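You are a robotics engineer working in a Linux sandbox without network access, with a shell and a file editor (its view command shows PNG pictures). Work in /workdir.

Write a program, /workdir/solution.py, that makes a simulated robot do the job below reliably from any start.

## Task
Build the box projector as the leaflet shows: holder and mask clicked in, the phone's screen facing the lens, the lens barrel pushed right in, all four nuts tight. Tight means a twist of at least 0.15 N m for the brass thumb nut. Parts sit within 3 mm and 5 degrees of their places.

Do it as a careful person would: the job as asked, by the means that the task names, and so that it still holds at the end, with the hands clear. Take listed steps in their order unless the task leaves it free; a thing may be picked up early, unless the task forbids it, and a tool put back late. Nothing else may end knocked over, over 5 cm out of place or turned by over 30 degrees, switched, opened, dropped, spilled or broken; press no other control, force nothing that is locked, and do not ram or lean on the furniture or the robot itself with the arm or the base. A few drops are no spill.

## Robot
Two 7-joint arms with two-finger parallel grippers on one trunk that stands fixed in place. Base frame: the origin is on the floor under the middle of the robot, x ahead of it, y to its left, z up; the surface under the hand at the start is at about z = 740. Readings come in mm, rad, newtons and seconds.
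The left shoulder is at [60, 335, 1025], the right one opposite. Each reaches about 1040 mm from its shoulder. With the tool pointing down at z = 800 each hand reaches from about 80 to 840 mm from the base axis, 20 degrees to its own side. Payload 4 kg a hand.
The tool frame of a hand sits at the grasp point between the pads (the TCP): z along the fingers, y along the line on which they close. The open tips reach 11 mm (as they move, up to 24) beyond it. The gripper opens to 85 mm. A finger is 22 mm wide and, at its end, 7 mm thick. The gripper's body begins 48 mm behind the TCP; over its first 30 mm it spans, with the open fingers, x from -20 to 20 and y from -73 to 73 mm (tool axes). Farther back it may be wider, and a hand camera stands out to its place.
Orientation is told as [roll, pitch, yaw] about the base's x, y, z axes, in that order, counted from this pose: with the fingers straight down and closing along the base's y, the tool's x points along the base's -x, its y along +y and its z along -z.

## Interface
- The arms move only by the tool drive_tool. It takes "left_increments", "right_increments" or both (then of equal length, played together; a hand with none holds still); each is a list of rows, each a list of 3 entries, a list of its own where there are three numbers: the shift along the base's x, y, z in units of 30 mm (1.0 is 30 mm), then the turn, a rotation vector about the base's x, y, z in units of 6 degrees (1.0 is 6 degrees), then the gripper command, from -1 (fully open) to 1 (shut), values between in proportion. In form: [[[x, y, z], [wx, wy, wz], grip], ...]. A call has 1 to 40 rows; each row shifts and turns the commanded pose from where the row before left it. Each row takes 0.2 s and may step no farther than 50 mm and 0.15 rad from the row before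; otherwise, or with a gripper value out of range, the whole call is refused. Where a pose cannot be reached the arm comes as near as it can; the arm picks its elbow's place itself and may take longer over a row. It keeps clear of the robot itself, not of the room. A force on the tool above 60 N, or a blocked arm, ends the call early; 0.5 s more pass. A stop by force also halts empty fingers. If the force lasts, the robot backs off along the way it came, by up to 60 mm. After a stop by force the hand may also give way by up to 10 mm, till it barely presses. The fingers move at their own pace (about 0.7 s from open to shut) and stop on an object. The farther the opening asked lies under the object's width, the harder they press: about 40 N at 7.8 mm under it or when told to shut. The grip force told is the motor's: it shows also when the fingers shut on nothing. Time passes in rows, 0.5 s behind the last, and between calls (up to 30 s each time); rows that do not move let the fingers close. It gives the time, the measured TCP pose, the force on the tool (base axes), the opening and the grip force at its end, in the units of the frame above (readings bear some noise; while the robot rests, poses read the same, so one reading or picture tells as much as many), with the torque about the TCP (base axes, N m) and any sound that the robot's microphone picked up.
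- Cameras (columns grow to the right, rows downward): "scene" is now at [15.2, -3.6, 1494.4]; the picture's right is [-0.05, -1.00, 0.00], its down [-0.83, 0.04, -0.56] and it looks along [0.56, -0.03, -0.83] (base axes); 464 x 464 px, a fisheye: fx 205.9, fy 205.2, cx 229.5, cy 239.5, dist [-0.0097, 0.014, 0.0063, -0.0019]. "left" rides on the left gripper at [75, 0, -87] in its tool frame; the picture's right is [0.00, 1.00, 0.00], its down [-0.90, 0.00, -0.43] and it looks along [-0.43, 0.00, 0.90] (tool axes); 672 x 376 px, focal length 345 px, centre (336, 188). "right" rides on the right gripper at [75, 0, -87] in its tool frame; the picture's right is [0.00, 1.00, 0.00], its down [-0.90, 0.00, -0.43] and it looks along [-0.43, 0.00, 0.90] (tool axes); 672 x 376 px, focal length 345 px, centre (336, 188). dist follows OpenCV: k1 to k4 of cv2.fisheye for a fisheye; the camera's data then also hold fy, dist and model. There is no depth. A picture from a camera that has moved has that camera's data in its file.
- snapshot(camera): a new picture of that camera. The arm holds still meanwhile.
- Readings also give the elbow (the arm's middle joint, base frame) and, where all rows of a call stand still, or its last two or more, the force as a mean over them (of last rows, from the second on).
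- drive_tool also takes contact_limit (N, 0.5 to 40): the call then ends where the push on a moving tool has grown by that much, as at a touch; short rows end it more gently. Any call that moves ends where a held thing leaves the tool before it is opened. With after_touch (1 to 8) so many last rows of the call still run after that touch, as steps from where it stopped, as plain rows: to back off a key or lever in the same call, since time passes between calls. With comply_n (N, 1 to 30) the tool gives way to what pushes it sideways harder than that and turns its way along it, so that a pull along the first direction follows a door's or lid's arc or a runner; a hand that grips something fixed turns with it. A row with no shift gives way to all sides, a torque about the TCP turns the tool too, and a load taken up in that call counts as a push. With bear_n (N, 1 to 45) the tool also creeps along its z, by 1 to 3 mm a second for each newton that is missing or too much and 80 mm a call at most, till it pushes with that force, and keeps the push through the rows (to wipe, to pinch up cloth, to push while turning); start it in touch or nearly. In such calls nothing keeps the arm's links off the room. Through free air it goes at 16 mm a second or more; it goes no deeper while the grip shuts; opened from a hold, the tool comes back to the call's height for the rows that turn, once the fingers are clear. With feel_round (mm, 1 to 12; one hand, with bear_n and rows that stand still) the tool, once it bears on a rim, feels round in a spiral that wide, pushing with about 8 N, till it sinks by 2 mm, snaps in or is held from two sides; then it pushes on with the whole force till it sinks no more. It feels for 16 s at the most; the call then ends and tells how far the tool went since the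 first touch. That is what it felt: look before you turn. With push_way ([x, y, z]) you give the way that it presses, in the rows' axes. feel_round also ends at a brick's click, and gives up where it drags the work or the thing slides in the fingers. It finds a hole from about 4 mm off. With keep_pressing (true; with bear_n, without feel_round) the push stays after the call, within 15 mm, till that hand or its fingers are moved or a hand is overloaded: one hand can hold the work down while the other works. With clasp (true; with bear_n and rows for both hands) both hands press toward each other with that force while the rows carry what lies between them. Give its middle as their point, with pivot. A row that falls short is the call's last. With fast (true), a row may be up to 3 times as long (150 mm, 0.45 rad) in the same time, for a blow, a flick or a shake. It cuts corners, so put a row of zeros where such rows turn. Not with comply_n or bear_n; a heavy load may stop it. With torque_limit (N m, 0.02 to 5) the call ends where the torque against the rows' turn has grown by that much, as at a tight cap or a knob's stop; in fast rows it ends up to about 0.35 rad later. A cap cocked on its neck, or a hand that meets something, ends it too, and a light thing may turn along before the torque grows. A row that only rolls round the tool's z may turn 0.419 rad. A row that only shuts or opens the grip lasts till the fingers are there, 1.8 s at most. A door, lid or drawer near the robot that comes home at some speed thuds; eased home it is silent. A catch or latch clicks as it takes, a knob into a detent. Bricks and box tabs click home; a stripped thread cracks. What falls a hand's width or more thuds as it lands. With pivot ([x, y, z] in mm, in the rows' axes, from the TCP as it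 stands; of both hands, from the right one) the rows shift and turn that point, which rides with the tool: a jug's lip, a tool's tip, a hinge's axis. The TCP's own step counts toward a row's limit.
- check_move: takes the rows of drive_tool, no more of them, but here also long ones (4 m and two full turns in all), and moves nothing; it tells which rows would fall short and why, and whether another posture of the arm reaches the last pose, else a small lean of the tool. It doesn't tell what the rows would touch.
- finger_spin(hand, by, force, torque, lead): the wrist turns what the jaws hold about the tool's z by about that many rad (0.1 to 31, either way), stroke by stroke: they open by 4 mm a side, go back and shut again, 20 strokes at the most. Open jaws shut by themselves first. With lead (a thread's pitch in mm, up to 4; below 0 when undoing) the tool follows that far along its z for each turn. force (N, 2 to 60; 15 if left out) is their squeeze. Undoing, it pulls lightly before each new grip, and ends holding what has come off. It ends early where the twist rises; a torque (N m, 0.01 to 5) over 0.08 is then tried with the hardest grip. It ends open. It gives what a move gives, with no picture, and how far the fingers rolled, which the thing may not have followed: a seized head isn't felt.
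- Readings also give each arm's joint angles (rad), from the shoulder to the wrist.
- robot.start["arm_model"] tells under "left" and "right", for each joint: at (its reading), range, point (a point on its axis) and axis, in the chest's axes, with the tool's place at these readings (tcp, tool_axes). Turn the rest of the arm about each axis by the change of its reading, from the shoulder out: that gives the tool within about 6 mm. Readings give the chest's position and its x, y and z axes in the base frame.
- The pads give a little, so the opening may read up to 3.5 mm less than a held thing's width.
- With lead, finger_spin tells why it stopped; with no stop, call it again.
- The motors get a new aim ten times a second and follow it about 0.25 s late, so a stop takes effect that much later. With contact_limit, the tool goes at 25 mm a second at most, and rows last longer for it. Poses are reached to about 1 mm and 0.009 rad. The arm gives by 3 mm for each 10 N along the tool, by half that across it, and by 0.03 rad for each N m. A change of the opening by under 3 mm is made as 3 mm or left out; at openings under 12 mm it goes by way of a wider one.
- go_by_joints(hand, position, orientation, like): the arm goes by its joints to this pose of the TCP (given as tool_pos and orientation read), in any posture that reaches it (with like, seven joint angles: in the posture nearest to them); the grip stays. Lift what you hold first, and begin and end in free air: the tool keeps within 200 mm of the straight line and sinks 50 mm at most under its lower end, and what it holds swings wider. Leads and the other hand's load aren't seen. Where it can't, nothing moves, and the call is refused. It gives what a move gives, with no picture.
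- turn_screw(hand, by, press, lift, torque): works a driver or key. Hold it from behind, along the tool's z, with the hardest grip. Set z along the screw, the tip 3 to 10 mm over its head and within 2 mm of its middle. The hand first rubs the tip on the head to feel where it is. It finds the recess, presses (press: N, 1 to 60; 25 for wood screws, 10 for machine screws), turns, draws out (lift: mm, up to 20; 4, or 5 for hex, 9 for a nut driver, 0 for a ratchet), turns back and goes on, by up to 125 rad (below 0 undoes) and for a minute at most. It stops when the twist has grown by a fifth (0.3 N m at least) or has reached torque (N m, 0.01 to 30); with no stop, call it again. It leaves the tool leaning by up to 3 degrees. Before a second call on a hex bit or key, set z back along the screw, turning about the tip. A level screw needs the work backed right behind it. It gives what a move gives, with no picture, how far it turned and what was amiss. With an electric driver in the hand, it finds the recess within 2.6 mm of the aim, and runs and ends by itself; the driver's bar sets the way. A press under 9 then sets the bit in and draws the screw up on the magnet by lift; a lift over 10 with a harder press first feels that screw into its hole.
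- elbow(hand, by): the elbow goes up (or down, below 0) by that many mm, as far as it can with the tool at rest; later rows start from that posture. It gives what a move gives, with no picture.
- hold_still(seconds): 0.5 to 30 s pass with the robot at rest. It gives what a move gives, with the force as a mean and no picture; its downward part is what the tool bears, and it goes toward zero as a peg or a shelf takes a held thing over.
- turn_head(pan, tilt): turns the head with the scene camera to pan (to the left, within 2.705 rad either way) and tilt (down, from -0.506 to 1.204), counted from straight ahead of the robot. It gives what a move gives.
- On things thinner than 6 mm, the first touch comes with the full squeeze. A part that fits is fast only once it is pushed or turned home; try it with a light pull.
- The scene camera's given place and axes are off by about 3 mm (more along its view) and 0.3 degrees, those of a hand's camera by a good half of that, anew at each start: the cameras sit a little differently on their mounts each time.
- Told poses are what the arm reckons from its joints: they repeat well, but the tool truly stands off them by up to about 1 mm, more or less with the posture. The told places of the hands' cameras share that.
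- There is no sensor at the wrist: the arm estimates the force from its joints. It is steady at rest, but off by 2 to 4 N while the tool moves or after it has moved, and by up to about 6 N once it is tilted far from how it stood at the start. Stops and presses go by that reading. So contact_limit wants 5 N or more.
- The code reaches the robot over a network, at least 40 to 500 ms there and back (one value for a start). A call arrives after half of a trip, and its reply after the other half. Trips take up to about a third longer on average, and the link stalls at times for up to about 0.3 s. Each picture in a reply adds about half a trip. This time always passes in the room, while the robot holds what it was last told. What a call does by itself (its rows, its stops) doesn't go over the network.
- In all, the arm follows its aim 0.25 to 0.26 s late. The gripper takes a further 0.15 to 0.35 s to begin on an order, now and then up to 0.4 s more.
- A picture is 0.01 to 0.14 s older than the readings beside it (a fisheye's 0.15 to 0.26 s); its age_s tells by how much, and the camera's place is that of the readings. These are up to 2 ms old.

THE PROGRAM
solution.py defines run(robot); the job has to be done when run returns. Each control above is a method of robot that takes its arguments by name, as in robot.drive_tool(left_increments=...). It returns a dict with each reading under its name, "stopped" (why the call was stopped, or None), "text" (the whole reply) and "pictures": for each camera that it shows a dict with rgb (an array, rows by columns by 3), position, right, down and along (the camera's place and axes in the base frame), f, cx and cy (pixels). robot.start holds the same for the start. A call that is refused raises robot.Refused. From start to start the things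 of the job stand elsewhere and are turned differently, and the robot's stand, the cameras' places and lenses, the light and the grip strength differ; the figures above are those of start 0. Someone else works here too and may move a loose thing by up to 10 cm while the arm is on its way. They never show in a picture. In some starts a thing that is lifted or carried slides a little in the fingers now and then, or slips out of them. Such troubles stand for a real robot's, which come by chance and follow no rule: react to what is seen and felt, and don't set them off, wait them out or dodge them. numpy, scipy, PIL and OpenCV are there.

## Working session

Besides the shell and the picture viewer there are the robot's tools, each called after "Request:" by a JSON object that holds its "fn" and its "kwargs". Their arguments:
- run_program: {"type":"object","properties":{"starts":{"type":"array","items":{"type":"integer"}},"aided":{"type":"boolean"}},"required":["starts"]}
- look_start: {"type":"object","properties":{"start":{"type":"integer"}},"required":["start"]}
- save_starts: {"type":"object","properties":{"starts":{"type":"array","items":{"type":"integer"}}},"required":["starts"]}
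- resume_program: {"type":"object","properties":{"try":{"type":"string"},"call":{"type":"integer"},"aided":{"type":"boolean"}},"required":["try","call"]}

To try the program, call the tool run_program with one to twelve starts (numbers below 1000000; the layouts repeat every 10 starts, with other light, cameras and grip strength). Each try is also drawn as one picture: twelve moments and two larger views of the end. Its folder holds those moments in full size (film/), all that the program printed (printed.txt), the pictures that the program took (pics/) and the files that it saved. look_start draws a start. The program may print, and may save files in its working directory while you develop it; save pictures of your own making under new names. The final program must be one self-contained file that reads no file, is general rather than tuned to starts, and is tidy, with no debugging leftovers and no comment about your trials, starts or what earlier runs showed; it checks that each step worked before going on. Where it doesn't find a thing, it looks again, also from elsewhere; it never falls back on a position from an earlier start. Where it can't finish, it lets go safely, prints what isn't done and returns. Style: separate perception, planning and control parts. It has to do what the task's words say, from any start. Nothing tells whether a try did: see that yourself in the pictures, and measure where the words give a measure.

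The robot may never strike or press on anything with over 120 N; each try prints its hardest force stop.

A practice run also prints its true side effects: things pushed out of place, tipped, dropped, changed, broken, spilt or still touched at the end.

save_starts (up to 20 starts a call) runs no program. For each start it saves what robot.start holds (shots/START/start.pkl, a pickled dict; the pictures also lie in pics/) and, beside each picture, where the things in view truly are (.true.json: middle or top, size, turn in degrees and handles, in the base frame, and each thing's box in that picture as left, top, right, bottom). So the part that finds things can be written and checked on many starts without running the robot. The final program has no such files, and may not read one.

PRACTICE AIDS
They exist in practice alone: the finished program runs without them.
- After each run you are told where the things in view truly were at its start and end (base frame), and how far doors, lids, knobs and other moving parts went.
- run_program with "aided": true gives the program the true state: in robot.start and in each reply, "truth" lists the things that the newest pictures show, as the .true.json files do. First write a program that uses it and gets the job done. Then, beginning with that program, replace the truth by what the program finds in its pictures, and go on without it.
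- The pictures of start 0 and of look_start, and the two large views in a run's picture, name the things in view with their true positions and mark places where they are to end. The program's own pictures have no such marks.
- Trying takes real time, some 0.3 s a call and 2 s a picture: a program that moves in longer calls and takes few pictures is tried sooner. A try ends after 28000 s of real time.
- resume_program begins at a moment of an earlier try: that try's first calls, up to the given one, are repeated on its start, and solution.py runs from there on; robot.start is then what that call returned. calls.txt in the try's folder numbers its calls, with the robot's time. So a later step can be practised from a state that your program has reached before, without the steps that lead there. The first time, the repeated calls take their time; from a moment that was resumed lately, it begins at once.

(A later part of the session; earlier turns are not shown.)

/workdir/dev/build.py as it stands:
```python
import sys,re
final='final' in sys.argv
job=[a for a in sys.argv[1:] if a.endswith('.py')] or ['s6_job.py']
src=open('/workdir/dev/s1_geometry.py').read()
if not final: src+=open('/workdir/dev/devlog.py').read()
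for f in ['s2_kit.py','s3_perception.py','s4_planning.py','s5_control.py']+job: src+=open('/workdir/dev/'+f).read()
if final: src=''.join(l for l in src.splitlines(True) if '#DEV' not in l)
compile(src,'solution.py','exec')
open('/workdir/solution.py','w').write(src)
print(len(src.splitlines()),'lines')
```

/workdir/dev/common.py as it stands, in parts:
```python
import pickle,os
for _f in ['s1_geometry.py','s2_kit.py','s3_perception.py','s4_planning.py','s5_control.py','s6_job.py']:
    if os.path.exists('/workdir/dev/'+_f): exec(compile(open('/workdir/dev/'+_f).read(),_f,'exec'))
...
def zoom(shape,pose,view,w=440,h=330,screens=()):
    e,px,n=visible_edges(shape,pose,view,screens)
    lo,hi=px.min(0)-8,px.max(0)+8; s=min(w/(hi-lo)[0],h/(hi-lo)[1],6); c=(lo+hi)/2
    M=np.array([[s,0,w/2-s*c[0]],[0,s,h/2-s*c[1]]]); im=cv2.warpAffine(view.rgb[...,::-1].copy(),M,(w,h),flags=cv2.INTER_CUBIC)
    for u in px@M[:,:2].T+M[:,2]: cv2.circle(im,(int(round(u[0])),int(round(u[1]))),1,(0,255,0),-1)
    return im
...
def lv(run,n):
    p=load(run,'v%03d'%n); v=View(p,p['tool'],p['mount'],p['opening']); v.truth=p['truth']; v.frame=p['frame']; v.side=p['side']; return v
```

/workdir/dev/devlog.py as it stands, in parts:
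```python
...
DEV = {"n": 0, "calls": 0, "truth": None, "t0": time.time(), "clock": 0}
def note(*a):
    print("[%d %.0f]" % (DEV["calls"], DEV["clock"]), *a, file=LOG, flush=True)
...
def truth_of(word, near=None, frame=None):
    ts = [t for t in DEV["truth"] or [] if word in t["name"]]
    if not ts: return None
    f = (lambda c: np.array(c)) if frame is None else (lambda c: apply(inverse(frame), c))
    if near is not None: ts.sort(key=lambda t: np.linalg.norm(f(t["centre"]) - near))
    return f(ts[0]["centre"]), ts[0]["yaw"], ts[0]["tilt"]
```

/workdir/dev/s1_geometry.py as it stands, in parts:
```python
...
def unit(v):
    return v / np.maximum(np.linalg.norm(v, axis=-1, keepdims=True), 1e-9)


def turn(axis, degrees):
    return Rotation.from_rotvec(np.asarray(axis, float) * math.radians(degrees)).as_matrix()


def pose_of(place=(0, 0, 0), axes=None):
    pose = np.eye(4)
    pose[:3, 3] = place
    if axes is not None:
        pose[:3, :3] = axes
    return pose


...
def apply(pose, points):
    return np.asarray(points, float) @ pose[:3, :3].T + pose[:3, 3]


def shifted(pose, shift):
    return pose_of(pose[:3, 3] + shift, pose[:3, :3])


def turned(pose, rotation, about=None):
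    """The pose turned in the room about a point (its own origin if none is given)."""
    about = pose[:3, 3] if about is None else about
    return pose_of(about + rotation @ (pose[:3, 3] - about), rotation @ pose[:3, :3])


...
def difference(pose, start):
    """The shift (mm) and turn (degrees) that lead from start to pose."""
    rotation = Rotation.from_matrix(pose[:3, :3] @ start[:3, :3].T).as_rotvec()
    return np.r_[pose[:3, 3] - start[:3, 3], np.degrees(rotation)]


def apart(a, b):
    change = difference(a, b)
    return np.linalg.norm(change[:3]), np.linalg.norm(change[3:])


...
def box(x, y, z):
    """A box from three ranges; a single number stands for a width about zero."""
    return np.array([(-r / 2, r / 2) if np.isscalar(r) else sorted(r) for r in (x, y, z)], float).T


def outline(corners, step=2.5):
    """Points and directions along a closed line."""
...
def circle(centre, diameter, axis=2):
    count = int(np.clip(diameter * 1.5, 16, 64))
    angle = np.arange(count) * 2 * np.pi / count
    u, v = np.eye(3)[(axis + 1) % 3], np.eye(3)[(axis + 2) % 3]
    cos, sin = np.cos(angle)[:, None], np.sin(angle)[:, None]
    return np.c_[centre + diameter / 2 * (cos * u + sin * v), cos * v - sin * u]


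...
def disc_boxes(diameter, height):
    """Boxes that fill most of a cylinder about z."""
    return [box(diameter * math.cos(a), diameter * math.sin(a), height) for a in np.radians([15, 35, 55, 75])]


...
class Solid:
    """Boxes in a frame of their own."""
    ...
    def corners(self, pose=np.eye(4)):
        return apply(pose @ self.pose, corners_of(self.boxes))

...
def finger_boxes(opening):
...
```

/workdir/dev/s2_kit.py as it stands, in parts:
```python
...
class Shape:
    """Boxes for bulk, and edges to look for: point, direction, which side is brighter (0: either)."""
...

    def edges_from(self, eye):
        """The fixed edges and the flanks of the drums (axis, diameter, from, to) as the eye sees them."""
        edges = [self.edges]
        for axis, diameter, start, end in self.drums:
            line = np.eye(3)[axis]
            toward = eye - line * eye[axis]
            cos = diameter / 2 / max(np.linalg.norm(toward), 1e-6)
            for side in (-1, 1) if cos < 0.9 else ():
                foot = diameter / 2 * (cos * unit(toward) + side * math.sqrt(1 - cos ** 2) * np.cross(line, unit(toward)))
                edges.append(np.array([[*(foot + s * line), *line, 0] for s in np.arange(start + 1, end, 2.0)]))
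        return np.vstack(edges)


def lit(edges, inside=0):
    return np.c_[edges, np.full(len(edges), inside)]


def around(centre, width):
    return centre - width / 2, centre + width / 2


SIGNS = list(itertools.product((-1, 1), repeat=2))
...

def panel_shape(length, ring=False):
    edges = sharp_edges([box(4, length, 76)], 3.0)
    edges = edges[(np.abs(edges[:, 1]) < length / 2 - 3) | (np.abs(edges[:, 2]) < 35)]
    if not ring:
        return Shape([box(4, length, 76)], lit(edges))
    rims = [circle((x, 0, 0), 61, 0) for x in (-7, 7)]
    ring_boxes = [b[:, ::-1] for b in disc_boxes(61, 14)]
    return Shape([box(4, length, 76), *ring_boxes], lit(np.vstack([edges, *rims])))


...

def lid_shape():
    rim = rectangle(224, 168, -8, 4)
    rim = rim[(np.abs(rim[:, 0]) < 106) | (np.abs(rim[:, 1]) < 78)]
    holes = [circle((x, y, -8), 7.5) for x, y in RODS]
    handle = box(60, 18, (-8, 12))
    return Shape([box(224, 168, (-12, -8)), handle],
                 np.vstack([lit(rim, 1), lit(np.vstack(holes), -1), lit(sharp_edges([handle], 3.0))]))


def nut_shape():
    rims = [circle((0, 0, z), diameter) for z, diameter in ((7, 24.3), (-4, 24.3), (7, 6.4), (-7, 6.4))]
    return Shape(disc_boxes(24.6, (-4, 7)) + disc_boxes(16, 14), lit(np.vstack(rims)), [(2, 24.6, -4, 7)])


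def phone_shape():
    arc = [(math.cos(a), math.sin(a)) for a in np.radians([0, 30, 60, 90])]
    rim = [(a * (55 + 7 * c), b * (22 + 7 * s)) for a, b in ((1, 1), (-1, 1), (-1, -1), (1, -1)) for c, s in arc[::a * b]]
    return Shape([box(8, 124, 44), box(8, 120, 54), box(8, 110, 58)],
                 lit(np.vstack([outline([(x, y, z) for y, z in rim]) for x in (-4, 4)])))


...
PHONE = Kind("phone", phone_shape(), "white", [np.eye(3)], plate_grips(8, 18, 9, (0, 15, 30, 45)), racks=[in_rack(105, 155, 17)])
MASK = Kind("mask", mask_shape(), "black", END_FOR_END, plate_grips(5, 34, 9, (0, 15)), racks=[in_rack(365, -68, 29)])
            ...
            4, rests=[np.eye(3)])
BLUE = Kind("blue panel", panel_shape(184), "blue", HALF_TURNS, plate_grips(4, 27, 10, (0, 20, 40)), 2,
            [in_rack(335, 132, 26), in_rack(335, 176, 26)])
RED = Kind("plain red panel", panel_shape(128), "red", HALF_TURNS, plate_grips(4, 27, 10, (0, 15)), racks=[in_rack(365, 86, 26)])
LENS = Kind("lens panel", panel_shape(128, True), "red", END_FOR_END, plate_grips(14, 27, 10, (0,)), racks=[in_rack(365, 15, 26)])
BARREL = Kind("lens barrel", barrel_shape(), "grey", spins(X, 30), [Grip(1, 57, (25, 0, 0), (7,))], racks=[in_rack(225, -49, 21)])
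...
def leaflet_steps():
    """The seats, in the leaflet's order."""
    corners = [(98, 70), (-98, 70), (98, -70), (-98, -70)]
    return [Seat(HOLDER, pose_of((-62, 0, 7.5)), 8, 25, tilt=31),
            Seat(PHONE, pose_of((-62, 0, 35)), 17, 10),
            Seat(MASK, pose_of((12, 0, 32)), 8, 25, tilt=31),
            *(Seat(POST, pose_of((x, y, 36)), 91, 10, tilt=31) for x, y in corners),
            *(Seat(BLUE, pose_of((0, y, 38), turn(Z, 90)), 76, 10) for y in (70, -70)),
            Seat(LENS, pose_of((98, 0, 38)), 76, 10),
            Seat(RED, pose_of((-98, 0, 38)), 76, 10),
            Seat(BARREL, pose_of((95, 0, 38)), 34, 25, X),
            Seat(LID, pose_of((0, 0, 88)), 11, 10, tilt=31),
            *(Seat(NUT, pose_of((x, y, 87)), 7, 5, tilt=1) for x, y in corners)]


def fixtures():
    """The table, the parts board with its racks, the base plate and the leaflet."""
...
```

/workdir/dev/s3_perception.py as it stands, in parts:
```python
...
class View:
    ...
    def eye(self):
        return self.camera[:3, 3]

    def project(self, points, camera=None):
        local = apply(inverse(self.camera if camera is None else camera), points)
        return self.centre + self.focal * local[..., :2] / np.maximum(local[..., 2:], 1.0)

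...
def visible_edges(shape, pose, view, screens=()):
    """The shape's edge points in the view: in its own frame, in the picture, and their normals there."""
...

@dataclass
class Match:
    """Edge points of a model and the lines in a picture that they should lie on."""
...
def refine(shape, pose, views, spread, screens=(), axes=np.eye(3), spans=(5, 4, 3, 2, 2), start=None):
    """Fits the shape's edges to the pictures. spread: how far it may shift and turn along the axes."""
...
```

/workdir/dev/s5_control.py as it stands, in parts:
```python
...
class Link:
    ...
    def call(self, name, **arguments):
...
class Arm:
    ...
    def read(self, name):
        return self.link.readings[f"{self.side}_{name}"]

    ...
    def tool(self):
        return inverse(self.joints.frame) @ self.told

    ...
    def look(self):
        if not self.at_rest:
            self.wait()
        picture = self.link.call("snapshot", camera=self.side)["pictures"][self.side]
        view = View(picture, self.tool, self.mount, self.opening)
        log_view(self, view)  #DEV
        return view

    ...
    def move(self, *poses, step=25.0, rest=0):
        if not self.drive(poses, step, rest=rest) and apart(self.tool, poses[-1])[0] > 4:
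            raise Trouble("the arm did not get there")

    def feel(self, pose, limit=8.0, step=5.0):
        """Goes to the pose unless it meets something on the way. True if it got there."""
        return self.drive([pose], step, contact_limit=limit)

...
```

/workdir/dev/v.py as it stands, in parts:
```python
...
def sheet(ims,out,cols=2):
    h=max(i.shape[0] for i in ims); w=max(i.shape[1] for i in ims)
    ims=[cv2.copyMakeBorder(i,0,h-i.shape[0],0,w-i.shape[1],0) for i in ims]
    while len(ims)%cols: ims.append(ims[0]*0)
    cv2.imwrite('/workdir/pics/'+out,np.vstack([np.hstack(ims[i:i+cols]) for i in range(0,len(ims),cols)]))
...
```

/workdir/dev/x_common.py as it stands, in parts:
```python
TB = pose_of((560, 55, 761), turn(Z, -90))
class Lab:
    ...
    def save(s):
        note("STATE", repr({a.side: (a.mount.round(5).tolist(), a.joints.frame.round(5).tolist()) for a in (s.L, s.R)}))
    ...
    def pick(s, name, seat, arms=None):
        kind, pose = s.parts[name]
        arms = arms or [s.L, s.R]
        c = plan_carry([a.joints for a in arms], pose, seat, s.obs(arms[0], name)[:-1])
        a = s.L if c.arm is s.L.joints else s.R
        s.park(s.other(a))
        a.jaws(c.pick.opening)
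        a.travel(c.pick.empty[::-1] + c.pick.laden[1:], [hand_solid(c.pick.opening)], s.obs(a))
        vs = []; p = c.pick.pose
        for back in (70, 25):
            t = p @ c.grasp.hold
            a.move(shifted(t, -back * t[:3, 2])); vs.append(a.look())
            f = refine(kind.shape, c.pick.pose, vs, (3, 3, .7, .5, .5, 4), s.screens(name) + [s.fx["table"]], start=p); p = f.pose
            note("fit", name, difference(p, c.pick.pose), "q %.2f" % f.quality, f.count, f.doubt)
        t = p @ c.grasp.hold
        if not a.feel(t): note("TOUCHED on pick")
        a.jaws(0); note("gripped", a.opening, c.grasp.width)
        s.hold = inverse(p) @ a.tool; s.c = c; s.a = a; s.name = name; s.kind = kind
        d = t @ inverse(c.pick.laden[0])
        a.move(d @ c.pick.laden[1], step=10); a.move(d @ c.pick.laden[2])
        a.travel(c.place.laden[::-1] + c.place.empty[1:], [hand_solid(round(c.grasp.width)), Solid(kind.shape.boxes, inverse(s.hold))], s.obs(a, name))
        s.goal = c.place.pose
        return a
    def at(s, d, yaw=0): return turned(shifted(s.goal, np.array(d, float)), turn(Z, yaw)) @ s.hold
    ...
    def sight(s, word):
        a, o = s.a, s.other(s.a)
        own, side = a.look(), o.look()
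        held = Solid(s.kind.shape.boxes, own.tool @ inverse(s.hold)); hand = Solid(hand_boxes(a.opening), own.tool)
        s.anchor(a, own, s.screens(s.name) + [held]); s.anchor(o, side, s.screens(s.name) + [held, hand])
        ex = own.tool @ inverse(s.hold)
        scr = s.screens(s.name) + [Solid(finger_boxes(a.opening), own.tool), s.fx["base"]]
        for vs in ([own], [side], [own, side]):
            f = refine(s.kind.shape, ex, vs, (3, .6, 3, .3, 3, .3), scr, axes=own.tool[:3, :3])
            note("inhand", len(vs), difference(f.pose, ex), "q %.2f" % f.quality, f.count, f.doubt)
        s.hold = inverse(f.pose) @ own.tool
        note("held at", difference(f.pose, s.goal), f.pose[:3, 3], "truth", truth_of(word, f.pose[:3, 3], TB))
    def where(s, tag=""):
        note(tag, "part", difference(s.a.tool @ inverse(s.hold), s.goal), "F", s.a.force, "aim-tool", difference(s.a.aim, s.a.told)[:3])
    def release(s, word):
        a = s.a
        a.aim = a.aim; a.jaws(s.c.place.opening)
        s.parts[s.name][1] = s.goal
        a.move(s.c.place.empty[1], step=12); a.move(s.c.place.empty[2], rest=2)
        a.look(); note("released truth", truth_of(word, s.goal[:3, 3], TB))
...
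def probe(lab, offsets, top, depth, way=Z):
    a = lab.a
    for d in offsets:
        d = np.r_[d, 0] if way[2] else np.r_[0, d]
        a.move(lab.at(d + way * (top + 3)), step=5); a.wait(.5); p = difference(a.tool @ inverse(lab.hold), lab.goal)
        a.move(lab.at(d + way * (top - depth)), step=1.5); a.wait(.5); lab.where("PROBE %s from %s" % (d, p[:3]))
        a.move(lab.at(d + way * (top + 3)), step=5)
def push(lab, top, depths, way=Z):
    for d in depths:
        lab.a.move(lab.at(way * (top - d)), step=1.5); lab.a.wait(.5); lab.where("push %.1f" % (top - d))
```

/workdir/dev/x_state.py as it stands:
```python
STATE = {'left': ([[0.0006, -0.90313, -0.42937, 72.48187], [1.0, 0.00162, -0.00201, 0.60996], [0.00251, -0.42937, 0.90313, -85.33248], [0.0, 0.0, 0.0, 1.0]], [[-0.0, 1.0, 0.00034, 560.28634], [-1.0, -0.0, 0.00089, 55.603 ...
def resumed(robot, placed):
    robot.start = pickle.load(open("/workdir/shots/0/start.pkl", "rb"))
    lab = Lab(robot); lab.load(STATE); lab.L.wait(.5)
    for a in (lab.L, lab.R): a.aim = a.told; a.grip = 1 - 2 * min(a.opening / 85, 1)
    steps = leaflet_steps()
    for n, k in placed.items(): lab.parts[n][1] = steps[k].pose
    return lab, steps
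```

Request:
{"fn": "resume_program", "kwargs": {"try": "011_start0", "call": 240, "aided": true}}

```text
start 0: the program ran to its end; ended at 960 s after 310 calls; force stops 0; side effects: none; picture: runs/012_start0/film.png
truly, at the start (base frame, mm): white phone middle [715.0, -50.0, 778.0], turned 180.0 degrees; grooved corner post middle [394.0, 454.0, 750.0], turned -84.0 degrees; grooved corner post middle [410.0, 411.0, 780.0], turned 63.0 degrees; grooved corner post middle [539.0, 504.0, 789.0], turned 108.0 degrees; grooved corner post middle [342.0, 140.0, 780.0], turned 80.0 degrees; long blue panel middle [736.0, -280.0, 787.0], turned -90.0 degrees; long blue panel middle [692.0, -280.0, 787.0], turned -90.0 degrees; plain red panel middle [646.0, -310.0, 787.0], turned -90.0 degrees; red lens panel middle [575.0, -310.0, 787.0], turned -90.0 degrees; lens barrel middle [511.0, -170.0, 782.0], turned -90.0 degrees; projector lid middle [662.0, 377.0, 761.0], turned -90.0 degrees; teal phone holder middle [710.0, 130.0, 765.0], turned 0.0 degrees; black light mask middle [492.0, -310.0, 790.0], turned 0.0 degrees; brass thumb nut middle [480.0, 266.0, 756.0], turned -54.0 degrees; brass thumb nut middle [526.0, 323.0, 756.0], turned 13.0 degrees; brass thumb nut middle [645.0, 204.0, 756.0], turned -167.0 degrees
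truly, at the end (base frame, mm): white phone middle [558.0, 116.0, 797.0], turned -71.0 degrees; grooved corner post middle [490.0, 153.0, 798.0], turned 90.0 degrees; grooved corner post middle [491.0, -44.0, 798.0], turned -1.0 degrees; grooved corner post middle [631.0, 153.0, 798.0], turned 0.0 degrees; grooved corner post middle [631.0, -44.0, 801.0], turned -180.0 degrees; long blue panel middle [490.0, 55.0, 799.0], turned -90.0 degrees; long blue panel middle [631.0, 55.0, 799.0], turned -90.0 degrees; plain red panel middle [566.0, 155.0, 833.0], turned -179.0 degrees; red lens panel middle [562.0, -44.0, 799.0], turned 180.0 degrees; lens barrel middle [511.0, -170.0, 782.0], turned -90.0 degrees; projector lid middle [662.0, 377.0, 761.0], turned -90.0 degrees; teal phone holder middle [561.0, 117.0, 768.0], turned 90.0 degrees; black light mask middle [561.0, 43.0, 793.0], turned -90.0 degrees; brass thumb nut middle [480.0, 266.0, 756.0], turned -54.0 degrees; brass thumb nut middle [526.0, 323.0, 756.0], turned 13.0 degrees; brass thumb nut middle [645.0, 204.0, 756.0], turned -167.0 degrees
```

```bash
cd /workdir; d=$(ls -d runs/* | tail -1); grep -v '  \. \|STATE\|inhand 1\|anchor' $d/log.txt | sed 's/aim-tool.*//; s/  */ /g; s/array//' | cut -c1-150; grep -i "heard" $d/log.txt | sed 's/F \[.*q \[[^]]*\]//' | cut -c1-200
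```

```text
[5 428] tip press 0 [ 0.53 -0.05 0.98] [-0.2 1.6 1.8]
[7 431] tip press -3 [-0.47 0.25 0.79] [0.1 1. 4.8]
[9 433] tip press -6 [-1.37 0.35 0.39] [-0.19 0.39 8.7 ]
[11 436] tip press -9 [-2.07 0.35 0.39] [-0.59 -0.11 12.7 ]
[13 438] tip press -12 [-1.87 0.05 -0.41] [ 0.61 -0.41 15.4 ]
[15 441] tip press -15 [-1.97 0.15 -0.51] [ 2.62 -1.92 20. ]
[18 444] (([12., 1., 32.]), -90.0, 0)
[25 462] fit p0 [ 1.01 -0.92 0.67 -0. 0.31 0.49] q 0.87 164 [0.13 0.05 0.38 0.07 0.21 0.22]
[28 466] fit p0 [ 1.16 -0.76 0.14 0.01 0.12 0.48] q 0.84 324 [0.13 0.05 0.26 0.07 0.2 0.22]
[30 470] gripped 19.9 20
[38 484] inhand 2 [ 0.4 0.02 0.19 -0.12 0.36 -0.37] q 0.82 213 [0.07 0.03 0.12 0.05 0.09 0.2 ]
[38 484] held at [-0.56 -0.82 97.27 -0.28 0.35 -0.56] [ 97.44 69.18 133.27] truth (([ 98., 70., 133.]), 180.0, 0)
[42 490] PROBE [2.5 0. 0. ] from [ 2.75 0.35 94.19] part [ 3.14 0.54 91.2 0.36 -0.1 -0.04] F [-0.29 -0.7 8.3 ] 
[47 498] PROBE [1.8 0. 0. ] from [ 2.15 0.05 94.19] part [ 1.84 0.24 90.8 0.36 -0.1 -0.04] F [-0.89 -1.7 6.9 ] 
[52 504] PROBE [1.2 0. 0. ] from [ 0.95 0.35 94.29] part [ 0.61 0.19 86.78 0.01 0.06 -0.01] F [-1. 0.4 -0.4] 
[57 512] PROBE [0. 1.8 0. ] from [-0.08 1.89 94.89] part [ 0.36 2.27 90.99 0.13 0.01 -0.02] F [ 0.21 -2. 5.1 ] 
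[62 519] PROBE [0 0 0] from [-0.18 -0.71 94.28] part [ 0.22 -0.01 87.18 0.01 0.06 -0.07] F [ 1. -0.2 1.6] 
[65 526] feel1 part [-0.58 0.53 8.19 0.01 0.06 -0.07] F [ 1.2 -1.4 0.7] 
[66 528] feel2 part [-0.58 0.03 3.49 0.01 0.06 -0.07] F [ 0.6 -0.3 1.5] 
[68 531] push -4.0 part [ 0.13 -0.05 0.98 -0.1 0.18 -0.06] F [-0.69 -2. 8. ] 
[70 534] push 0.0 part [ 0.12 -0.07 0.98 0.01 0.06 -0.07] F [ 0.01 -0.7 5. ] 
[75 541] released truth (([99., 71., 37.]), -180.0, 0)
[80 550] fit p1 [-0.61 -1.39 0.43 -0.02 0.1 0.19] q 0.90 165 [0.06 0.14 0.37 0.15 0.08 0.25]
[83 553] fit p1 [-0.56 -1.38 0.42 -0.04 0.08 0.28] q 0.89 329 [0.06 0.12 0.25 0.13 0.07 0.22]
[85 558] gripped 19.9 20
[92 568] inhand 2 [-0.06 -0.13 -0.23 -0.07 -0.06 0.02] q 0.68 255 [0.1 0.04 0.13 0.06 0.11 0.22]
[92 568] held at [-0.26 0.55 96.82 -0.03 -0.05 0.21] [-98.26 70.55 132.82] truth (([-98., 71., 133.]), 0.0, 0)
[94 575] feel1 part [ 0.15 -0.03 7.62 -0.03 -0.05 0.21] F [ 1.7 -0.4 1. ] 
[95 577] feel2 part [-0.16 0.07 4.12 -0.03 -0.05 0.21] F [ 1.2 -1.6 2.4] 
[97 580] push -4.0 part [ 0.54 0.27 0.81 -0.03 -0.05 -0.31] F [ 2.01 -2.5 10. ] 
[99 583] push 0.0 part [ 0.44 0.27 0.81 -0.03 -0.05 -0.31] F [ 2.41 -1.5 5.5 ] 
[104 590] released truth (([-98., 71., 37.]), 0.0, 0)
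[109 599] fit p2 [ 0.34 -0.63 0.51 -0.14 0.15 0.1 ] q 0.95 161 [0.09 0.17 0.36 0.23 0.13 0.23]
[112 602] fit p2 [ 0.41 -0.65 0.38 -0.13 0.15 0.09] q 0.92 321 [0.08 0.15 0.25 0.21 0.12 0.22]
[114 607] gripped 19.9 20
[121 618] inhand 2 [-0.14 -0.09 -0.26 -0.12 0.16 0.14] q 0.77 261 [0.09 0.03 0.11 0.06 0.11 0.2 ]
[121 618] held at [-0.75 -0.35 96.39 -0.09 0.03 0.23] [ 97.25 -70.35 132.39] truth (([ 98., -70., 133.]), 0.0, 0)
[123 624] feel1 part [-0.13 -0.22 7.39 -0.09 0.03 0.23] F [0.4 0.4 2.6] 
[124 627] feel2 part [ 0.27 -0.12 3.09 -0.09 0.03 0.23] F [-1.1 0.9 3.7] 
[126 630] push -4.0 part [-0.02 0.19 0.89 -0.09 0.14 -0.23] F [-0.99 -0.1 10.2 ] 
[128 633] push 0.0 part [-0.24 0.18 0.89 -0.09 0.03 -0.23] F [0.1 0.8 3.7] 
[133 640] released truth (([ 98., -69., 37.]), 0.0, 0)
[138 648] fit p3 [-1.11 -0.03 0.92 0.21 -0.11 -0.83] q 0.93 170 [0.05 0.24 0.28 0.18 0.24 0.06]
[141 652] fit p3 [-1. -0.32 0.28 0. -0.09 -0.84] q 0.93 320 [0.05 0.2 0.2 0.15 0.24 0.05]
[143 656] gripped 19.9 20
[150 673] inhand 2 [ 1.44 0.68 -0.2 0.01 -3.07 0.2 ] q 0.80 325 [0.08 0.03 0.11 0.18 0.11 0.06]
[150 673] held at [ 2.18 1.24 11.74 -0.04 -3.17 0.16] [ 2.18 -157.91 30.74] truth (([ 2., -158., 31.]), 90.0, 177)
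[151 677] setdown part [-0.08 0.42 -0.02 0.19 -0.37 0.13] F [ 1.5 -0.5 2.5] 
[156 684] released truth (([ 1., -158., 19.]), 90.0, 180)
[162 698] fit p3 [ 0.44 0.71 0.4 -0.05 0.48 0.17] q 0.86 161 [0.19 0.04 0.36 0.07 0.26 0.23]
[165 701] fit p3 [ 0.51 0.64 -0.84 -0.02 -0.01 -0.1 ] q 0.88 313 [0.18 0.04 0.24 0.06 0.24 0.22]
[167 706] gripped 19.9 20
[174 714] inhand 2 [ 0.12 0.07 0.27 0.05 -0.03 -0.1 ] q 0.84 263 [0.11 0.04 0.15 0.06 0.12 0.22]
[174 714] held at [-0.41 -0.64 97.51 0.03 -0.05 -0.13] [-98.41 -70.64 133.51] truth (([-98., -70., 134.]), 90.0, 180)
[176 720] feel1 part [ 0.1 0.05 6.81 0.03 -0.05 -0.25] F [-0.3 -0.9 0.7] 
[177 723] feel2 part [-0. -0.65 0.41 0.03 -0.05 -0.25] F [-0.8 -1.4 2.2] 
[179 726] push -4.0 part [ 0.22 0.47 0.21 -0.09 0.07 0.27] F [-1.29 -3.1 9.7 ] 
[181 728] push 0.0 part [ 0.26 0.61 0.21 -0.03 0.01 0.27] F [-0.6 -1.8 3.9] 
[186 735] released truth (([-97., -69., 37.]), 91.0, 180)
[193 758] fit b0 [ 5.81 1.29 1.25 0.52 0.07 -0.31] q 0.83 156 [1.4 0.05 0.67 0.09 0.49 0.02]
[196 762] fit b0 [ 4.55 1.47 1.13 0.71 0.17 -0.3 ] q 0.80 292 [2.25 0.04 0.66 0.06 0.49 0.02]
[198 766] gripped 4.0 4
[206 777] inhand 2 [-6.76 -0.02 -0.37 -0.08 -0.26 0.15] q 0.80 287 [0.14 0.06 0.1 0.05 0.09 0.05]
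[206 777] held at [-3.78 -1.43 83.99 -0.29 0.03 0.46] [ -3.78 68.57 121.99] truth (([ -3., 70., 122.]), -90.0, 1)
[210 784] PROBE [3 0 0] from [ 2.75 -0.1 78.18] part [ 0.97 -0.17 68.61 -0.18 0.55 -0.08] F [-2.3 0.3 -0.6] 
[215 791] PROBE [2 0 0] from [ 1.22 -0.51 78.65] part [ 1.03 0.2 69.75 -0.07 0.32 -0.11] F [-0.9 1.69 0.9 ] 
[220 800] PROBE [0. 2.5 0. ] from [-0.56 1.68 79.48] part [-1.05 2.67 77.73 0.1 -0.14 -0.16] F [ 2.18 0.37 10.6 ] 
[225 807] PROBE [0. 1.5 0. ] from [-1.06 1.68 79.38] part [-0.85 1.85 77.53 0.21 -0.14 -0.19] F [0.89 0.08 7.4 ] 
[228 813] feel1 part [-0.86 0.02 8.77 -0.18 0.14 -0.08] F [1.59 1.8 0.81] 
[229 815] feel2 part [-1.42 0.51 -0.51 -0.12 0.66 0.02] F [ 1.2 -1.01 4.9 ] 
[234 824] released truth (([-1., 71., 38.]), -90.0, 0)
[239 832] fit b1 [ 7.32 0.21 0.87 0.28 -0.14 -0.13] q 0.82 175 [0.76 0.04 0.67 0.07 0.48 0.02]
[242 836] fit b1 [ 5.98 0.06 0.83 0.32 0.12 -0.11] q 0.80 282 [0.77 0.05 0.64 0.08 0.47 0.02]
[244 840] gripped 4.0 4
[251 850] inhand 2 [-6.92 -0.19 -0.52 0.1 1.6 -0.34] q 0.91 249 [0.35 0.05 0.29 0.04 0.26 0.04]
[251 850] held at [-8.42 0.42 84.05 0.31 2.3 0.02] [ -8.42 -69.58 122.05] truth (([ -8., -69., 123.]), -90.0, 1)
[253 857] feel1 part [ 0.28 -0.26 7.94 -0.19 0. 0.07] F [0.99 1.1 1.21] 
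[254 859] feel2 part [-0.47 -0.05 -0.86 -0.08 -0.45 0.06] F [1.38 0.77 9.4 ] 
[259 867] released truth (([ -0., -70., 38.]), -90.0, 0)
[264 874] fit lens [-0.59 0.82 1.3 0.26 -0.12 0.03] q 0.91 219 [0.16 0.04 0.47 0.07 0.37 0.04]
[267 878] fit lens [-0.44 0.72 0.97 0.19 -0.05 0.09] q 0.88 418 [0.16 0.04 0.41 0.08 0.36 0.03]
[269 882] gripped 14.1 14
[276 895] inhand 2 [-0.24 0.08 -0.37 -0.23 -0.21 -0.03] q 0.93 417 [0.09 0.04 0.1 0.06 0.14 0.04]
[276 895] held at [-0.51 -0.34 81.81 -0.12 -0.17 -0.2 ] [ 97.49 -0.34 119.81] truth (([ 98., 1., 120.]), 180.0, 0)
[278 902] feel1 part [-0.12 0.9 9.01 -0.12 -0.17 -0.2 ] F [-0. 1.2 -0.8] 
[279 904] feel2 part [-0.12 0.9 -0.39 0.11 -0.29 -0.2 ] F [ 0.29 -1.42 7.8 ] 
[284 912] released truth (([99., 2., 38.]), 180.0, 0)
[289 924] fit red [ 6.54 0.48 0.89 0.17 -0.15 0.07] q 0.74 126 [0.35 0.04 0.68 0.08 0.49 0.03]
[292 927] fit red [11.14 0.5 1.12 0.29 -0.09 0. ] q 0.72 260 [0.27 0.04 0.65 0.07 0.46 0.03]
[294 931] gripped 4.0 4
[301 946] inhand 2 [ 0.65 -0.71 -2.76 -0.36 -0.22 -0.23] q 0.74 253 [0.11 0.06 0.06 0.05 0.09 0.07]
[301 946] held at [ 0.46 0.07 86.4 0.37 0.13 -0.39] [-97.54 0.07 124.4 ] truth (([-97., 15., 124.]), 180.0, 1)
[303 950] feel1 part [-3.14 -1.33 59.49 0.02 0.52 0.65] F [ 0.1 0.6 -0.7] 
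[304 952] feel2 part [-3.56 -0.52 58.4 0.42 0.81 0.57] F [0.1 0.6 0.5] 
[309 958] released truth (([-100., 6., 72.]), -179.0, 49)
[310 960] real 949.3395595550537
[12 437]   . drive r  [560.7, 44.2, 856.3]  ['heard: snap']
```

```bash
cd /workdir/dev; python3 - <<'E'
s=open('s2_kit.py').read()
a=s.index('    def edges_from'); b=s.index('def lit(')
s=s[:a]+'''    def edges_from(self, eye):
        """The fixed edges and the flanks of the drums (axis, diameter, middle, length) as the eye sees them."""
        edges = [self.edges]
        for axis, diameter, middle, length in self.drums:
            line = np.eye(3)[axis]
            toward = (eye - middle) * (1 - line)
            cos = diameter / 2 / max(np.linalg.norm(toward), 1e-6)
            steps = np.linspace(-0.4, 0.4, max(5, int(length / 2.5)))[:, None] * length * line
            for side in (-1, 1) if cos < 0.9 else ():
                out = cos * unit(toward) + side * math.sqrt(1 - cos ** 2) * np.cross(line, unit(toward))
                edges.append(np.c_[middle + diameter / 2 * out + steps, np.tile([*line, 0], (len(steps), 1))])
        return np.vstack(edges)


'''+s[b:]
a=s.index('def panel_shape'); b=s.index('def lid_shape')
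s=s[:a]+'''def rounded(length, height, radius, x):
    """The outline of a plate across x with round corners."""
    arc = [(math.cos(a), math.sin(a)) for a in np.radians([0, 45, 90])]
    return outline([(x, a * (length / 2 - radius * (1 - c)), b * (height / 2 - radius * (1 - s)))
                    for a, b in ((1, 1), (-1, 1), (-1, -1), (1, -1)) for c, s in arc[::a * b]], 3.0)


def plate_shape(width, length, height, radius, boxes=(), edges=()):
    cuts = [(0, 2 * radius), (0.6 * radius, 0.6 * radius), (2 * radius, 0)]
    return Shape([box(width, length - dy, height - dz) for dy, dz in cuts] + list(boxes),
                 np.vstack([*(lit(rounded(length, height, radius, x)) for x in around(0, width)), *edges]),
                 [(0, 2 * radius, (0, a * (length / 2 - radius), b * (height / 2 - radius)), width) for a, b in SIGNS])


def lens_panel_shape():
    rims = [lit(circle((x, 0, 0), 61, 0)) for x in (-7, 7)]
    return plate_shape(4, 128, 76, 3, [b[:, ::-1] for b in disc_boxes(61, 14)], rims)


def phone_shape():
    return plate_shape(8, 124, 58, 7, edges=[lit(rounded(119.6, 53.6, 5, 4), -1)])


def barrel_shape():
    boxes = [b[:, ::-1] for b in disc_boxes(50, (-24, 10)) + disc_boxes(57, (10, 24))]
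    rims = [circle((-24, 0, 0), 50, 0), circle((10, 0, 0), 57, 0), circle((24, 0, 0), 57, 0)]
    return Shape(boxes, lit(np.vstack(rims)), [(0, 50, (-7, 0, 0), 34), (0, 57, (17, 0, 0), 14)])


'''+s[b:]
a=s.index('def phone_shape():\n    arc'); b=s.index('@dataclass\nclass Grip')
s=s[:a]+s[b:]
s=s.replace("[(2, 24.6, -4, 7)]","[(2, 24.6, (0, 0, 1.5), 11)]")
s=s.replace("panel_shape(184)","plate_shape(4, 184, 76, 3)").replace("panel_shape(128, True)","lens_panel_shape()").replace("panel_shape(128)","plate_shape(4, 128, 76, 3)")
s=s.replace("pose_of((x, y, 36)), 91,","pose_of((x, y, 37)), 90,").replace("pose_of((-62, 0, 7.5))","pose_of((-62, 0, 7.3))").replace("pose_of((-62, 0, 35))","pose_of((-62, 0, 35.5))")
s=s.replace("turn(Z, 90)), 76,","turn(Z, 90)), 77,").replace("38)), 76,","38)), 77,").replace("pose_of((0, 0, 88)), 11","pose_of((0, 0, 89)), 10").replace("pose_of((x, y, 87)), 7","pose_of((x, y, 88)), 6")
open('s2_kit.py','w').write(s)
s=open('s3_perception.py').read()
s=s.replace('''    def project(self''','''    @functools.cached_property
    def edge_maps(self):
        """For twelve directions: how clearly an edge runs across that direction, at each pixel."""
        slopes = [cv2.Sobel(self.smooth, cv2.CV_32F, *order, scale=1 / 8) for order in ((1, 0), (0, 1))]
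        xx, xy, yy = ((slopes[i] * slopes[j]).sum(2) for i, j in ((0, 0), (0, 1), (1, 1)))
        maps = []
        for angle in np.arange(12) * np.pi / 12:
            cos, sin = math.cos(angle), math.sin(angle)
            across = np.maximum(xx * cos ** 2 + 2 * xy * cos * sin + yy * sin ** 2, 0)
            clear = np.sqrt(across) - 1.5 * np.sqrt(np.maximum(xx + yy - across, 0))
            maps.append(cv2.dilate(np.clip(28 * clear - 28, 0, 255).astype(np.uint8), np.ones((3, 3), np.uint8)))
        return np.array([cv2.GaussianBlur(m, (0, 0), 0.8) for m in maps])

    def project(self''')
s+='''

def search(shape, poses, views, ways, reach, screens=(), step=1.0, count=3):
    """Slides each pose along two ways, and returns those that fit the edges best, the best first."""
    steps = [np.arange(-(r // step), r // step + 1) * step for r in np.broadcast_to(reach, 2)]
    scores = np.zeros((len(poses), *map(len, steps)), np.float32)
    for score, pose in zip(scores, poses):
        total = 10
        for view in views:
            edges, pixels, normals = visible_edges(shape, pose, view, screens)
            thin = slice(None, None, 1 + len(edges) // 250)
            points, pixels, normals = apply(pose, edges[thin, :3]), pixels[thin], normals[thin]
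            moves = [((view.project(points + way) - pixels)[:, None] * s[:, None]).astype(np.float32) for way, s in zip(ways, steps)]
            places = (pixels.astype(np.float32) + 0.5)[:, None, None] + moves[0][:, :, None] + moves[1][:, None]
            places = np.clip(places.astype(int), 0, view.size - 1)
            bins = np.round(np.arctan2(normals[:, 1], normals[:, 0]) * 12 / np.pi).astype(int) % 12
            score += view.edge_maps[bins[:, None, None], places[..., 1], places[..., 0]].sum(0)
            total += len(points)
        score /= 255 * total
    peaks = np.argwhere(scores == ndimage.maximum_filter(scores, (3, 5, 5)))
    peaks = peaks[np.argsort(-scores[tuple(peaks.T)])[:count]]
    return [shifted(poses[k], steps[0][i] * ways[0] + steps[1][j] * ways[1]) for k, i, j in peaks]


def locate(shape, pose, views, spread, screens=(), axes=np.eye(3), reach=12.0, swing=(0,)):
    """Finds a shape near its pose: first shifted along the first two axes and swung about the third, then finely."""
    poses = [turned(pose, turn(axes[:, 2], angle)) for angle in swing]
    starts = [pose, *search(shape, poses, views, axes.T[:2], reach, screens)]
    fits = [refine(shape, start, views, spread, screens, axes, (3, 3, 2, 2)) for start in starts]
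    return max(fits, key=lambda fit: fit.quality - 0.002 * sum(apart(fit.pose, pose)))
'''
open('s3_perception.py','w').write(s)
E
grep 'look' ../runs/012_start0/log.txt | awk '{printf "%s%s%s ", $1,$5,$6}'; echo; sed -n '1p;241,242p;524,526p' ../runs/012_start0/calls.txt
cat > t3.py <<'E'
from common import *
import time
fx=fixtures()
ims=[]
def inhand(R,n,kind,guess,truth,scr=()):
    vs=[lv(R,n),lv(R,n+1)]; T=vs[0].tool; ax=T[:3,:3]@np.array([[0,1,0],[0,0,1],[1,0,0]])
    scr=[Solid(finger_boxes(vs[0].opening),T),*scr]
    t=time.time(); f=locate(kind.shape,guess,vs,(3,3,1,.3,.3,3),scr,ax,18,np.arange(-6,7,1.5))
    print(kind.name,f.pose[:3,3],truth,difference(f.pose,guess)[3:],'%.2f'%f.quality,f.doubt,time.time()-t)
    ims.extend(zoom(kind.shape,f.pose,v,660,330,scr) for v in vs)
inhand('011_start0',17,PHONE,pose_of((-62,0,59)),(-63,-1,56))
inhand('012_start0',41,RED,pose_of((-98,0,121)),(-97,15,124))
inhand('012_start0',31,BLUE,pose_of((0,-70,121),turn(Z,90)),(-8,-69,123))
for R,n,k,p in (('011_start0',15,PHONE,PHONE.racks[0]),('012_start0',39,RED,RED.racks[0]),('012_start0',24,BLUE,BLUE.racks[0]),('012_start0',29,BLUE,BLUE.racks[1]),('011_start0',20,MASK,MASK.racks[0])):
    vs=[lv(R,n),lv(R,n+1)]; f=locate(k.shape,p,vs,(2,2,.7,.7,.5,1),[fx['racks']]); print(k.name,difference(f.pose,p),f.quality,f.doubt)
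    if k is RED: ims.extend(zoom(k.shape,f.pose,v,660,330,[fx['racks']]) for v in vs)
sheet(ims,'a.png',2)
E
python3 t3.py
```

```text
[18rv000 [25lv001 [28lv002 [36lv003 [38rv004 [75lv005 [80lv006 [83lv007 [91lv008 [92rv009 [104lv010 [109lv011 [112lv012 [120lv013 [121rv014 [133lv015 [138lv016 [141lv017 [149lv018 [150rv019 [156lv020 [162lv021 [165lv022 [173lv023 [174rv024 [186lv025 [193rv026 [196rv027 [204rv028 [206lv029 [234rv030 [239rv031 [242rv032 [250rv033 [251lv034 [259rv035 [264rv036 [267rv037 [275rv038 [276lv039 [284rv040 [289rv041 [292rv042 [300rv043 [301lv044 [309rv045 
1 12.2 s go_by_joints
241 422.6 s hold_still
242 424.0 s drive_tool
524 912.1 s snapshot
525 914.1 s drive_tool
526 920.7 s go_by_joints
phone [-62.82  -0.63  55.97] (-63, -1, 56) [0.18 0.17 0.04] 0.70 [0.12 0.07 0.13 0.12 0.22 0.18] 0.4210853576660156
plain red panel [-98.   0. 121.] (-97, 15, 124) [0. 0. 0.] 0.00 [3.  3.  1.  0.3 0.3 3. ] 0.12958574295043945Traceback (most recent call last):
  File "/workdir/dev/t3.py", line 12, in <module>
    inhand('012_start0',41,RED,pose_of((-98,0,121)),(-97,15,124))
    ~~~~~~^^^^^^^^^^^^^^^^^^^^^^^^^^^^^^^^^^^^^^^^^^^^^^^^^^^^^^^
  File "/workdir/dev/t3.py", line 10, in inhand
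    ims.extend(zoom(kind.shape,f.pose,v,660,330,scr) for v in vs)
    ~~~~~~~~~~^^^^^^^^^^^^^^^^^^^^^^^^^^^^^^^^^^^^^^^^^^^^^^^^^^^
  File "/workdir/dev/t3.py", line 10, in <genexpr>
    ims.extend(zoom(kind.shape,f.pose,v,660,330,scr) for v in vs)
               ~~~~^^^^^^^^^^^^^^^^^^^^^^^^^^^^^^^^^
  File "/workdir/dev/common.py", line 24, in zoom
    lo,hi=px.min(0)-8,px.max(0)+8; s=min(w/(hi-lo)[0],h/(hi-lo)[1],6); c=(lo+hi)/2
          ~~~~~~^^^
    return umr_minimum(a, axis, None, out, keepdims, initial, where)
ValueError: zero-size array to reduction operation minimum which has no identity
```

```bash
cd /workdir/dev; sed -i "s/'012_start0',41,RED/'012_start0',43,RED/; s/'012_start0',31,BLUE/'012_start0',33,BLUE/; s/'012_start0',39,RED/'012_start0',41,RED/; s/'012_start0',24,BLUE/'012_start0',26,BLUE/; s/'012_start0',29,BLUE/'012_start0',31,BLUE/" t3.py; python3 t3.py
```

```text
phone [-62.82  -0.63  55.97] (-63, -1, 56) [0.18 0.17 0.04] 0.70 [0.12 0.07 0.13 0.12 0.22 0.18] 0.44673776626586914
plain red panel [-98.21  13.04 125.15] (-97, 15, 124) [ 0.55  0.05 -0.35] 0.80 [0.07 0.07 0.05 0.06 0.05 0.09] 0.4481689929962158
blue panel [ -9.09 -69.74 122.02] (-8, -69, 123) [ 0.29  1.98 -0.03] 0.90 [0.29 0.34 0.05 0.04 0.04 0.25] 0.41190671920776367
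phone [ 0.88  0.36  0.98  0.98 -0.21  0.02] 0.9123867154121399 [0.08 0.07 0.19 0.16 0.43 0.03]
plain red panel [-0.27  0.41 -1.08  0.28  0.75  0.12] 0.8438100814819336 [0.2  0.03 0.38 0.04 0.4  0.03]
blue panel [11.63  1.47  0.93  0.77  0.21 -0.32] 0.8151268362998962 [1.28 0.03 0.67 0.04 0.49 0.02]
blue panel [-0.35  0.07  0.65  0.35 -0.03 -0.07] 0.8388928174972534 [0.11 0.03 0.41 0.04 0.36 0.02]
mask [-1.32  2.39  0.39  0.97  0.18 -0.08] 0.7089748978614807 [0.18 0.03 0.36 0.06 0.23 0.04]
```

View /workdir/pics/a.png

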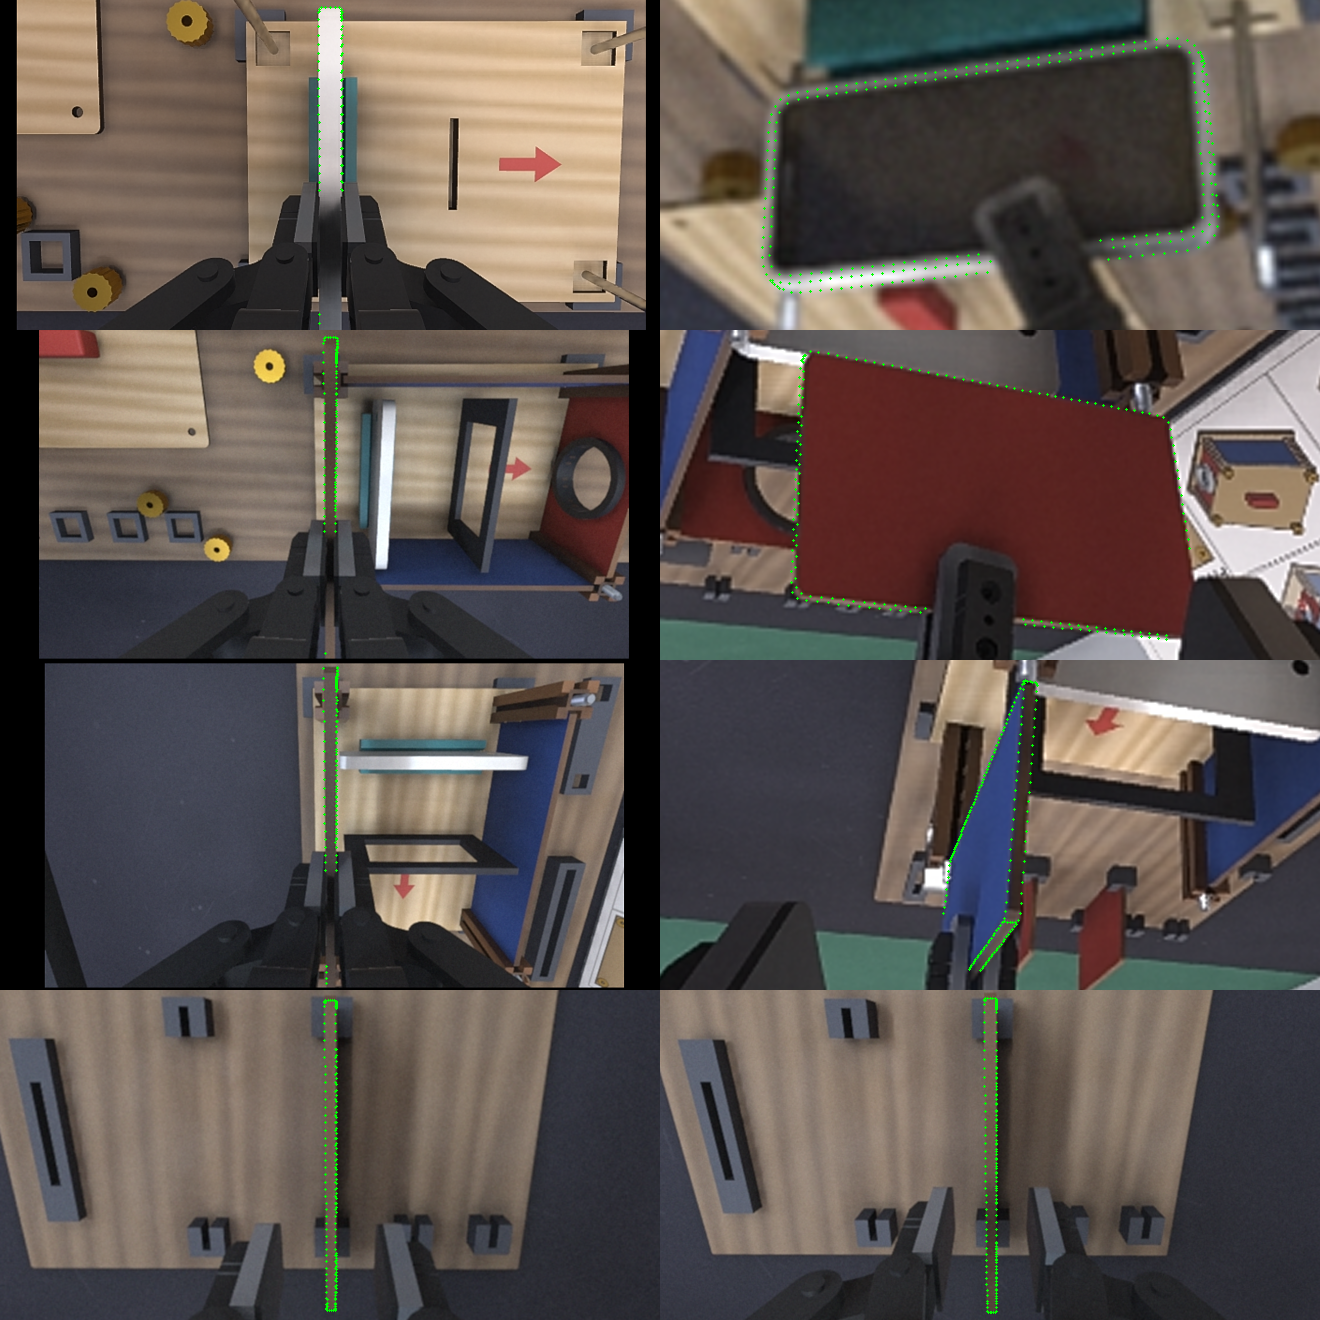

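```bash
cd /workdir/dev; python3 - <<'E'
s=open('x_common.py').read()
s=s.replace('''        for vs in ([own], [side], [own, side]):
            f = refine(s.kind.shape, ex, vs, (3, .6, 3, .3, 3, .3), scr, axes=own.tool[:3, :3])
''','''        for vs in ([own, side],):
            f = locate(s.kind.shape, ex, vs, (3, 3, .6, .3, .3, 3), scr, own.tool[:3, [2, 0, 1]], 8, (-3, 0, 3))
''')
s=s.replace("(3, 3, .7, .5, .5, 4), s.screens","(.05, 2, .05, .5, .05, 1) if kind in (RED, BLUE) else (3, 3, .7, .5, .5, 4), s.screens")
open('x_common.py','w').write(s)
st=[l for l in open('../runs/012_start0/log.txt') if 'STATE' in l][-1].split('STATE')[1]
s=open('x_state.py').read().split('\n',1)[1]
open('x_state.py','w').write('STATE = %s\n'%st.strip()+s)
E
cat > x3.py <<'E'
def run(robot):
    lab, steps = resumed(robot, dict(holder=0, phone=1, mask=2, p0=3, p1=4, p2=5, p3=6, b0=7, b1=8, lens=9))
    a = lab.pick("red", steps[10], [lab.R])
    a.move(lab.at((0, 0, 83))); lab.sight("plain")
    a.move(lab.at((0, 0, 79)), step=5)
    a.feel(lab.at((0, 0, 8)), 10, 5); lab.where("feel1")
    a.feel(lab.at((0, 0, -6)), 10, 2); lab.where("feel2")
    lab.release("plain")
    a = lab.pick("barrel", steps[11], [lab.R])
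    a.move(lab.at((44, 0, 0))); lab.sight("barrel")
    probe(lab, [(2.5, 0), (1.5, 0), (0, 2.5), (0, 1.5), (0, -1.5), (0, 0)], 34, 5, X)
    a.move(lab.at((37, 0, 0)), step=5)
    push(lab, 34, (4, 10, 16, 22, 28, 32, 36, 40, 44, 48), X)
    a.move(shifted(a.tool, 0 * X)); lab.where("back"); lab.sight("barrel")
    lab.release("barrel")
    a = lab.pick("lid", steps[12], [lab.L])
    a.move(lab.at((0, 0, 18))); lab.sight("lid")
    probe(lab, [(2.5, 0), (1.5, 0), (0, 1.5)], 10, 4)
    a.move(lab.at((0, 0, 13)), step=5)
    a.feel(lab.at((0, 0, -5)), 10, 2); lab.where("feel2")
    lab.release("lid"); lab.save()
    for n, k, offs in (("n0", 16, [(2, 0), (1.3, 0), (0, 1.3), (0, 0)]), ("n2", 14, [])):
        a = lab.pick(n, steps[k], [lab.L])
        a.move(lab.at((0, 0, 13))); lab.sight("nut")
        probe(lab, offs, 6, 4)
        a.move(lab.at((0, 0, 9)), step=5)
        a.feel(lab.at((0, 0, -3)), 6, 1); lab.where("feel2")
        a.look(); note(truth_of("nut", lab.goal[:3, 3], TB))
        for i in range(3):
            r = lab.link.call("finger_spin", hand="left", by=31, force=15, torque=.3, lead=1.0); lab.where("spin")
            a.aim = a.told; a.grip = 1 - 2 * a.opening / 85
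            note(r["stopped"], [l for l in r["text"].split("\n") if not l.startswith(("left_", "right_", "chest", "head", "clock", "left j", "right j"))])
            a.look(); note(truth_of("nut", lab.goal[:3, 3], TB))
        a.move(shifted(a.tool, 60 * Z)); lab.parts[n][1] = lab.goal
    note("real", time.time() - DEV["t0"])
E
python3 build.py x_common.py x_state.py x3.py; python3 mock.py
```

```text
1264 lines
dry run ok 224 calls 248 s
```

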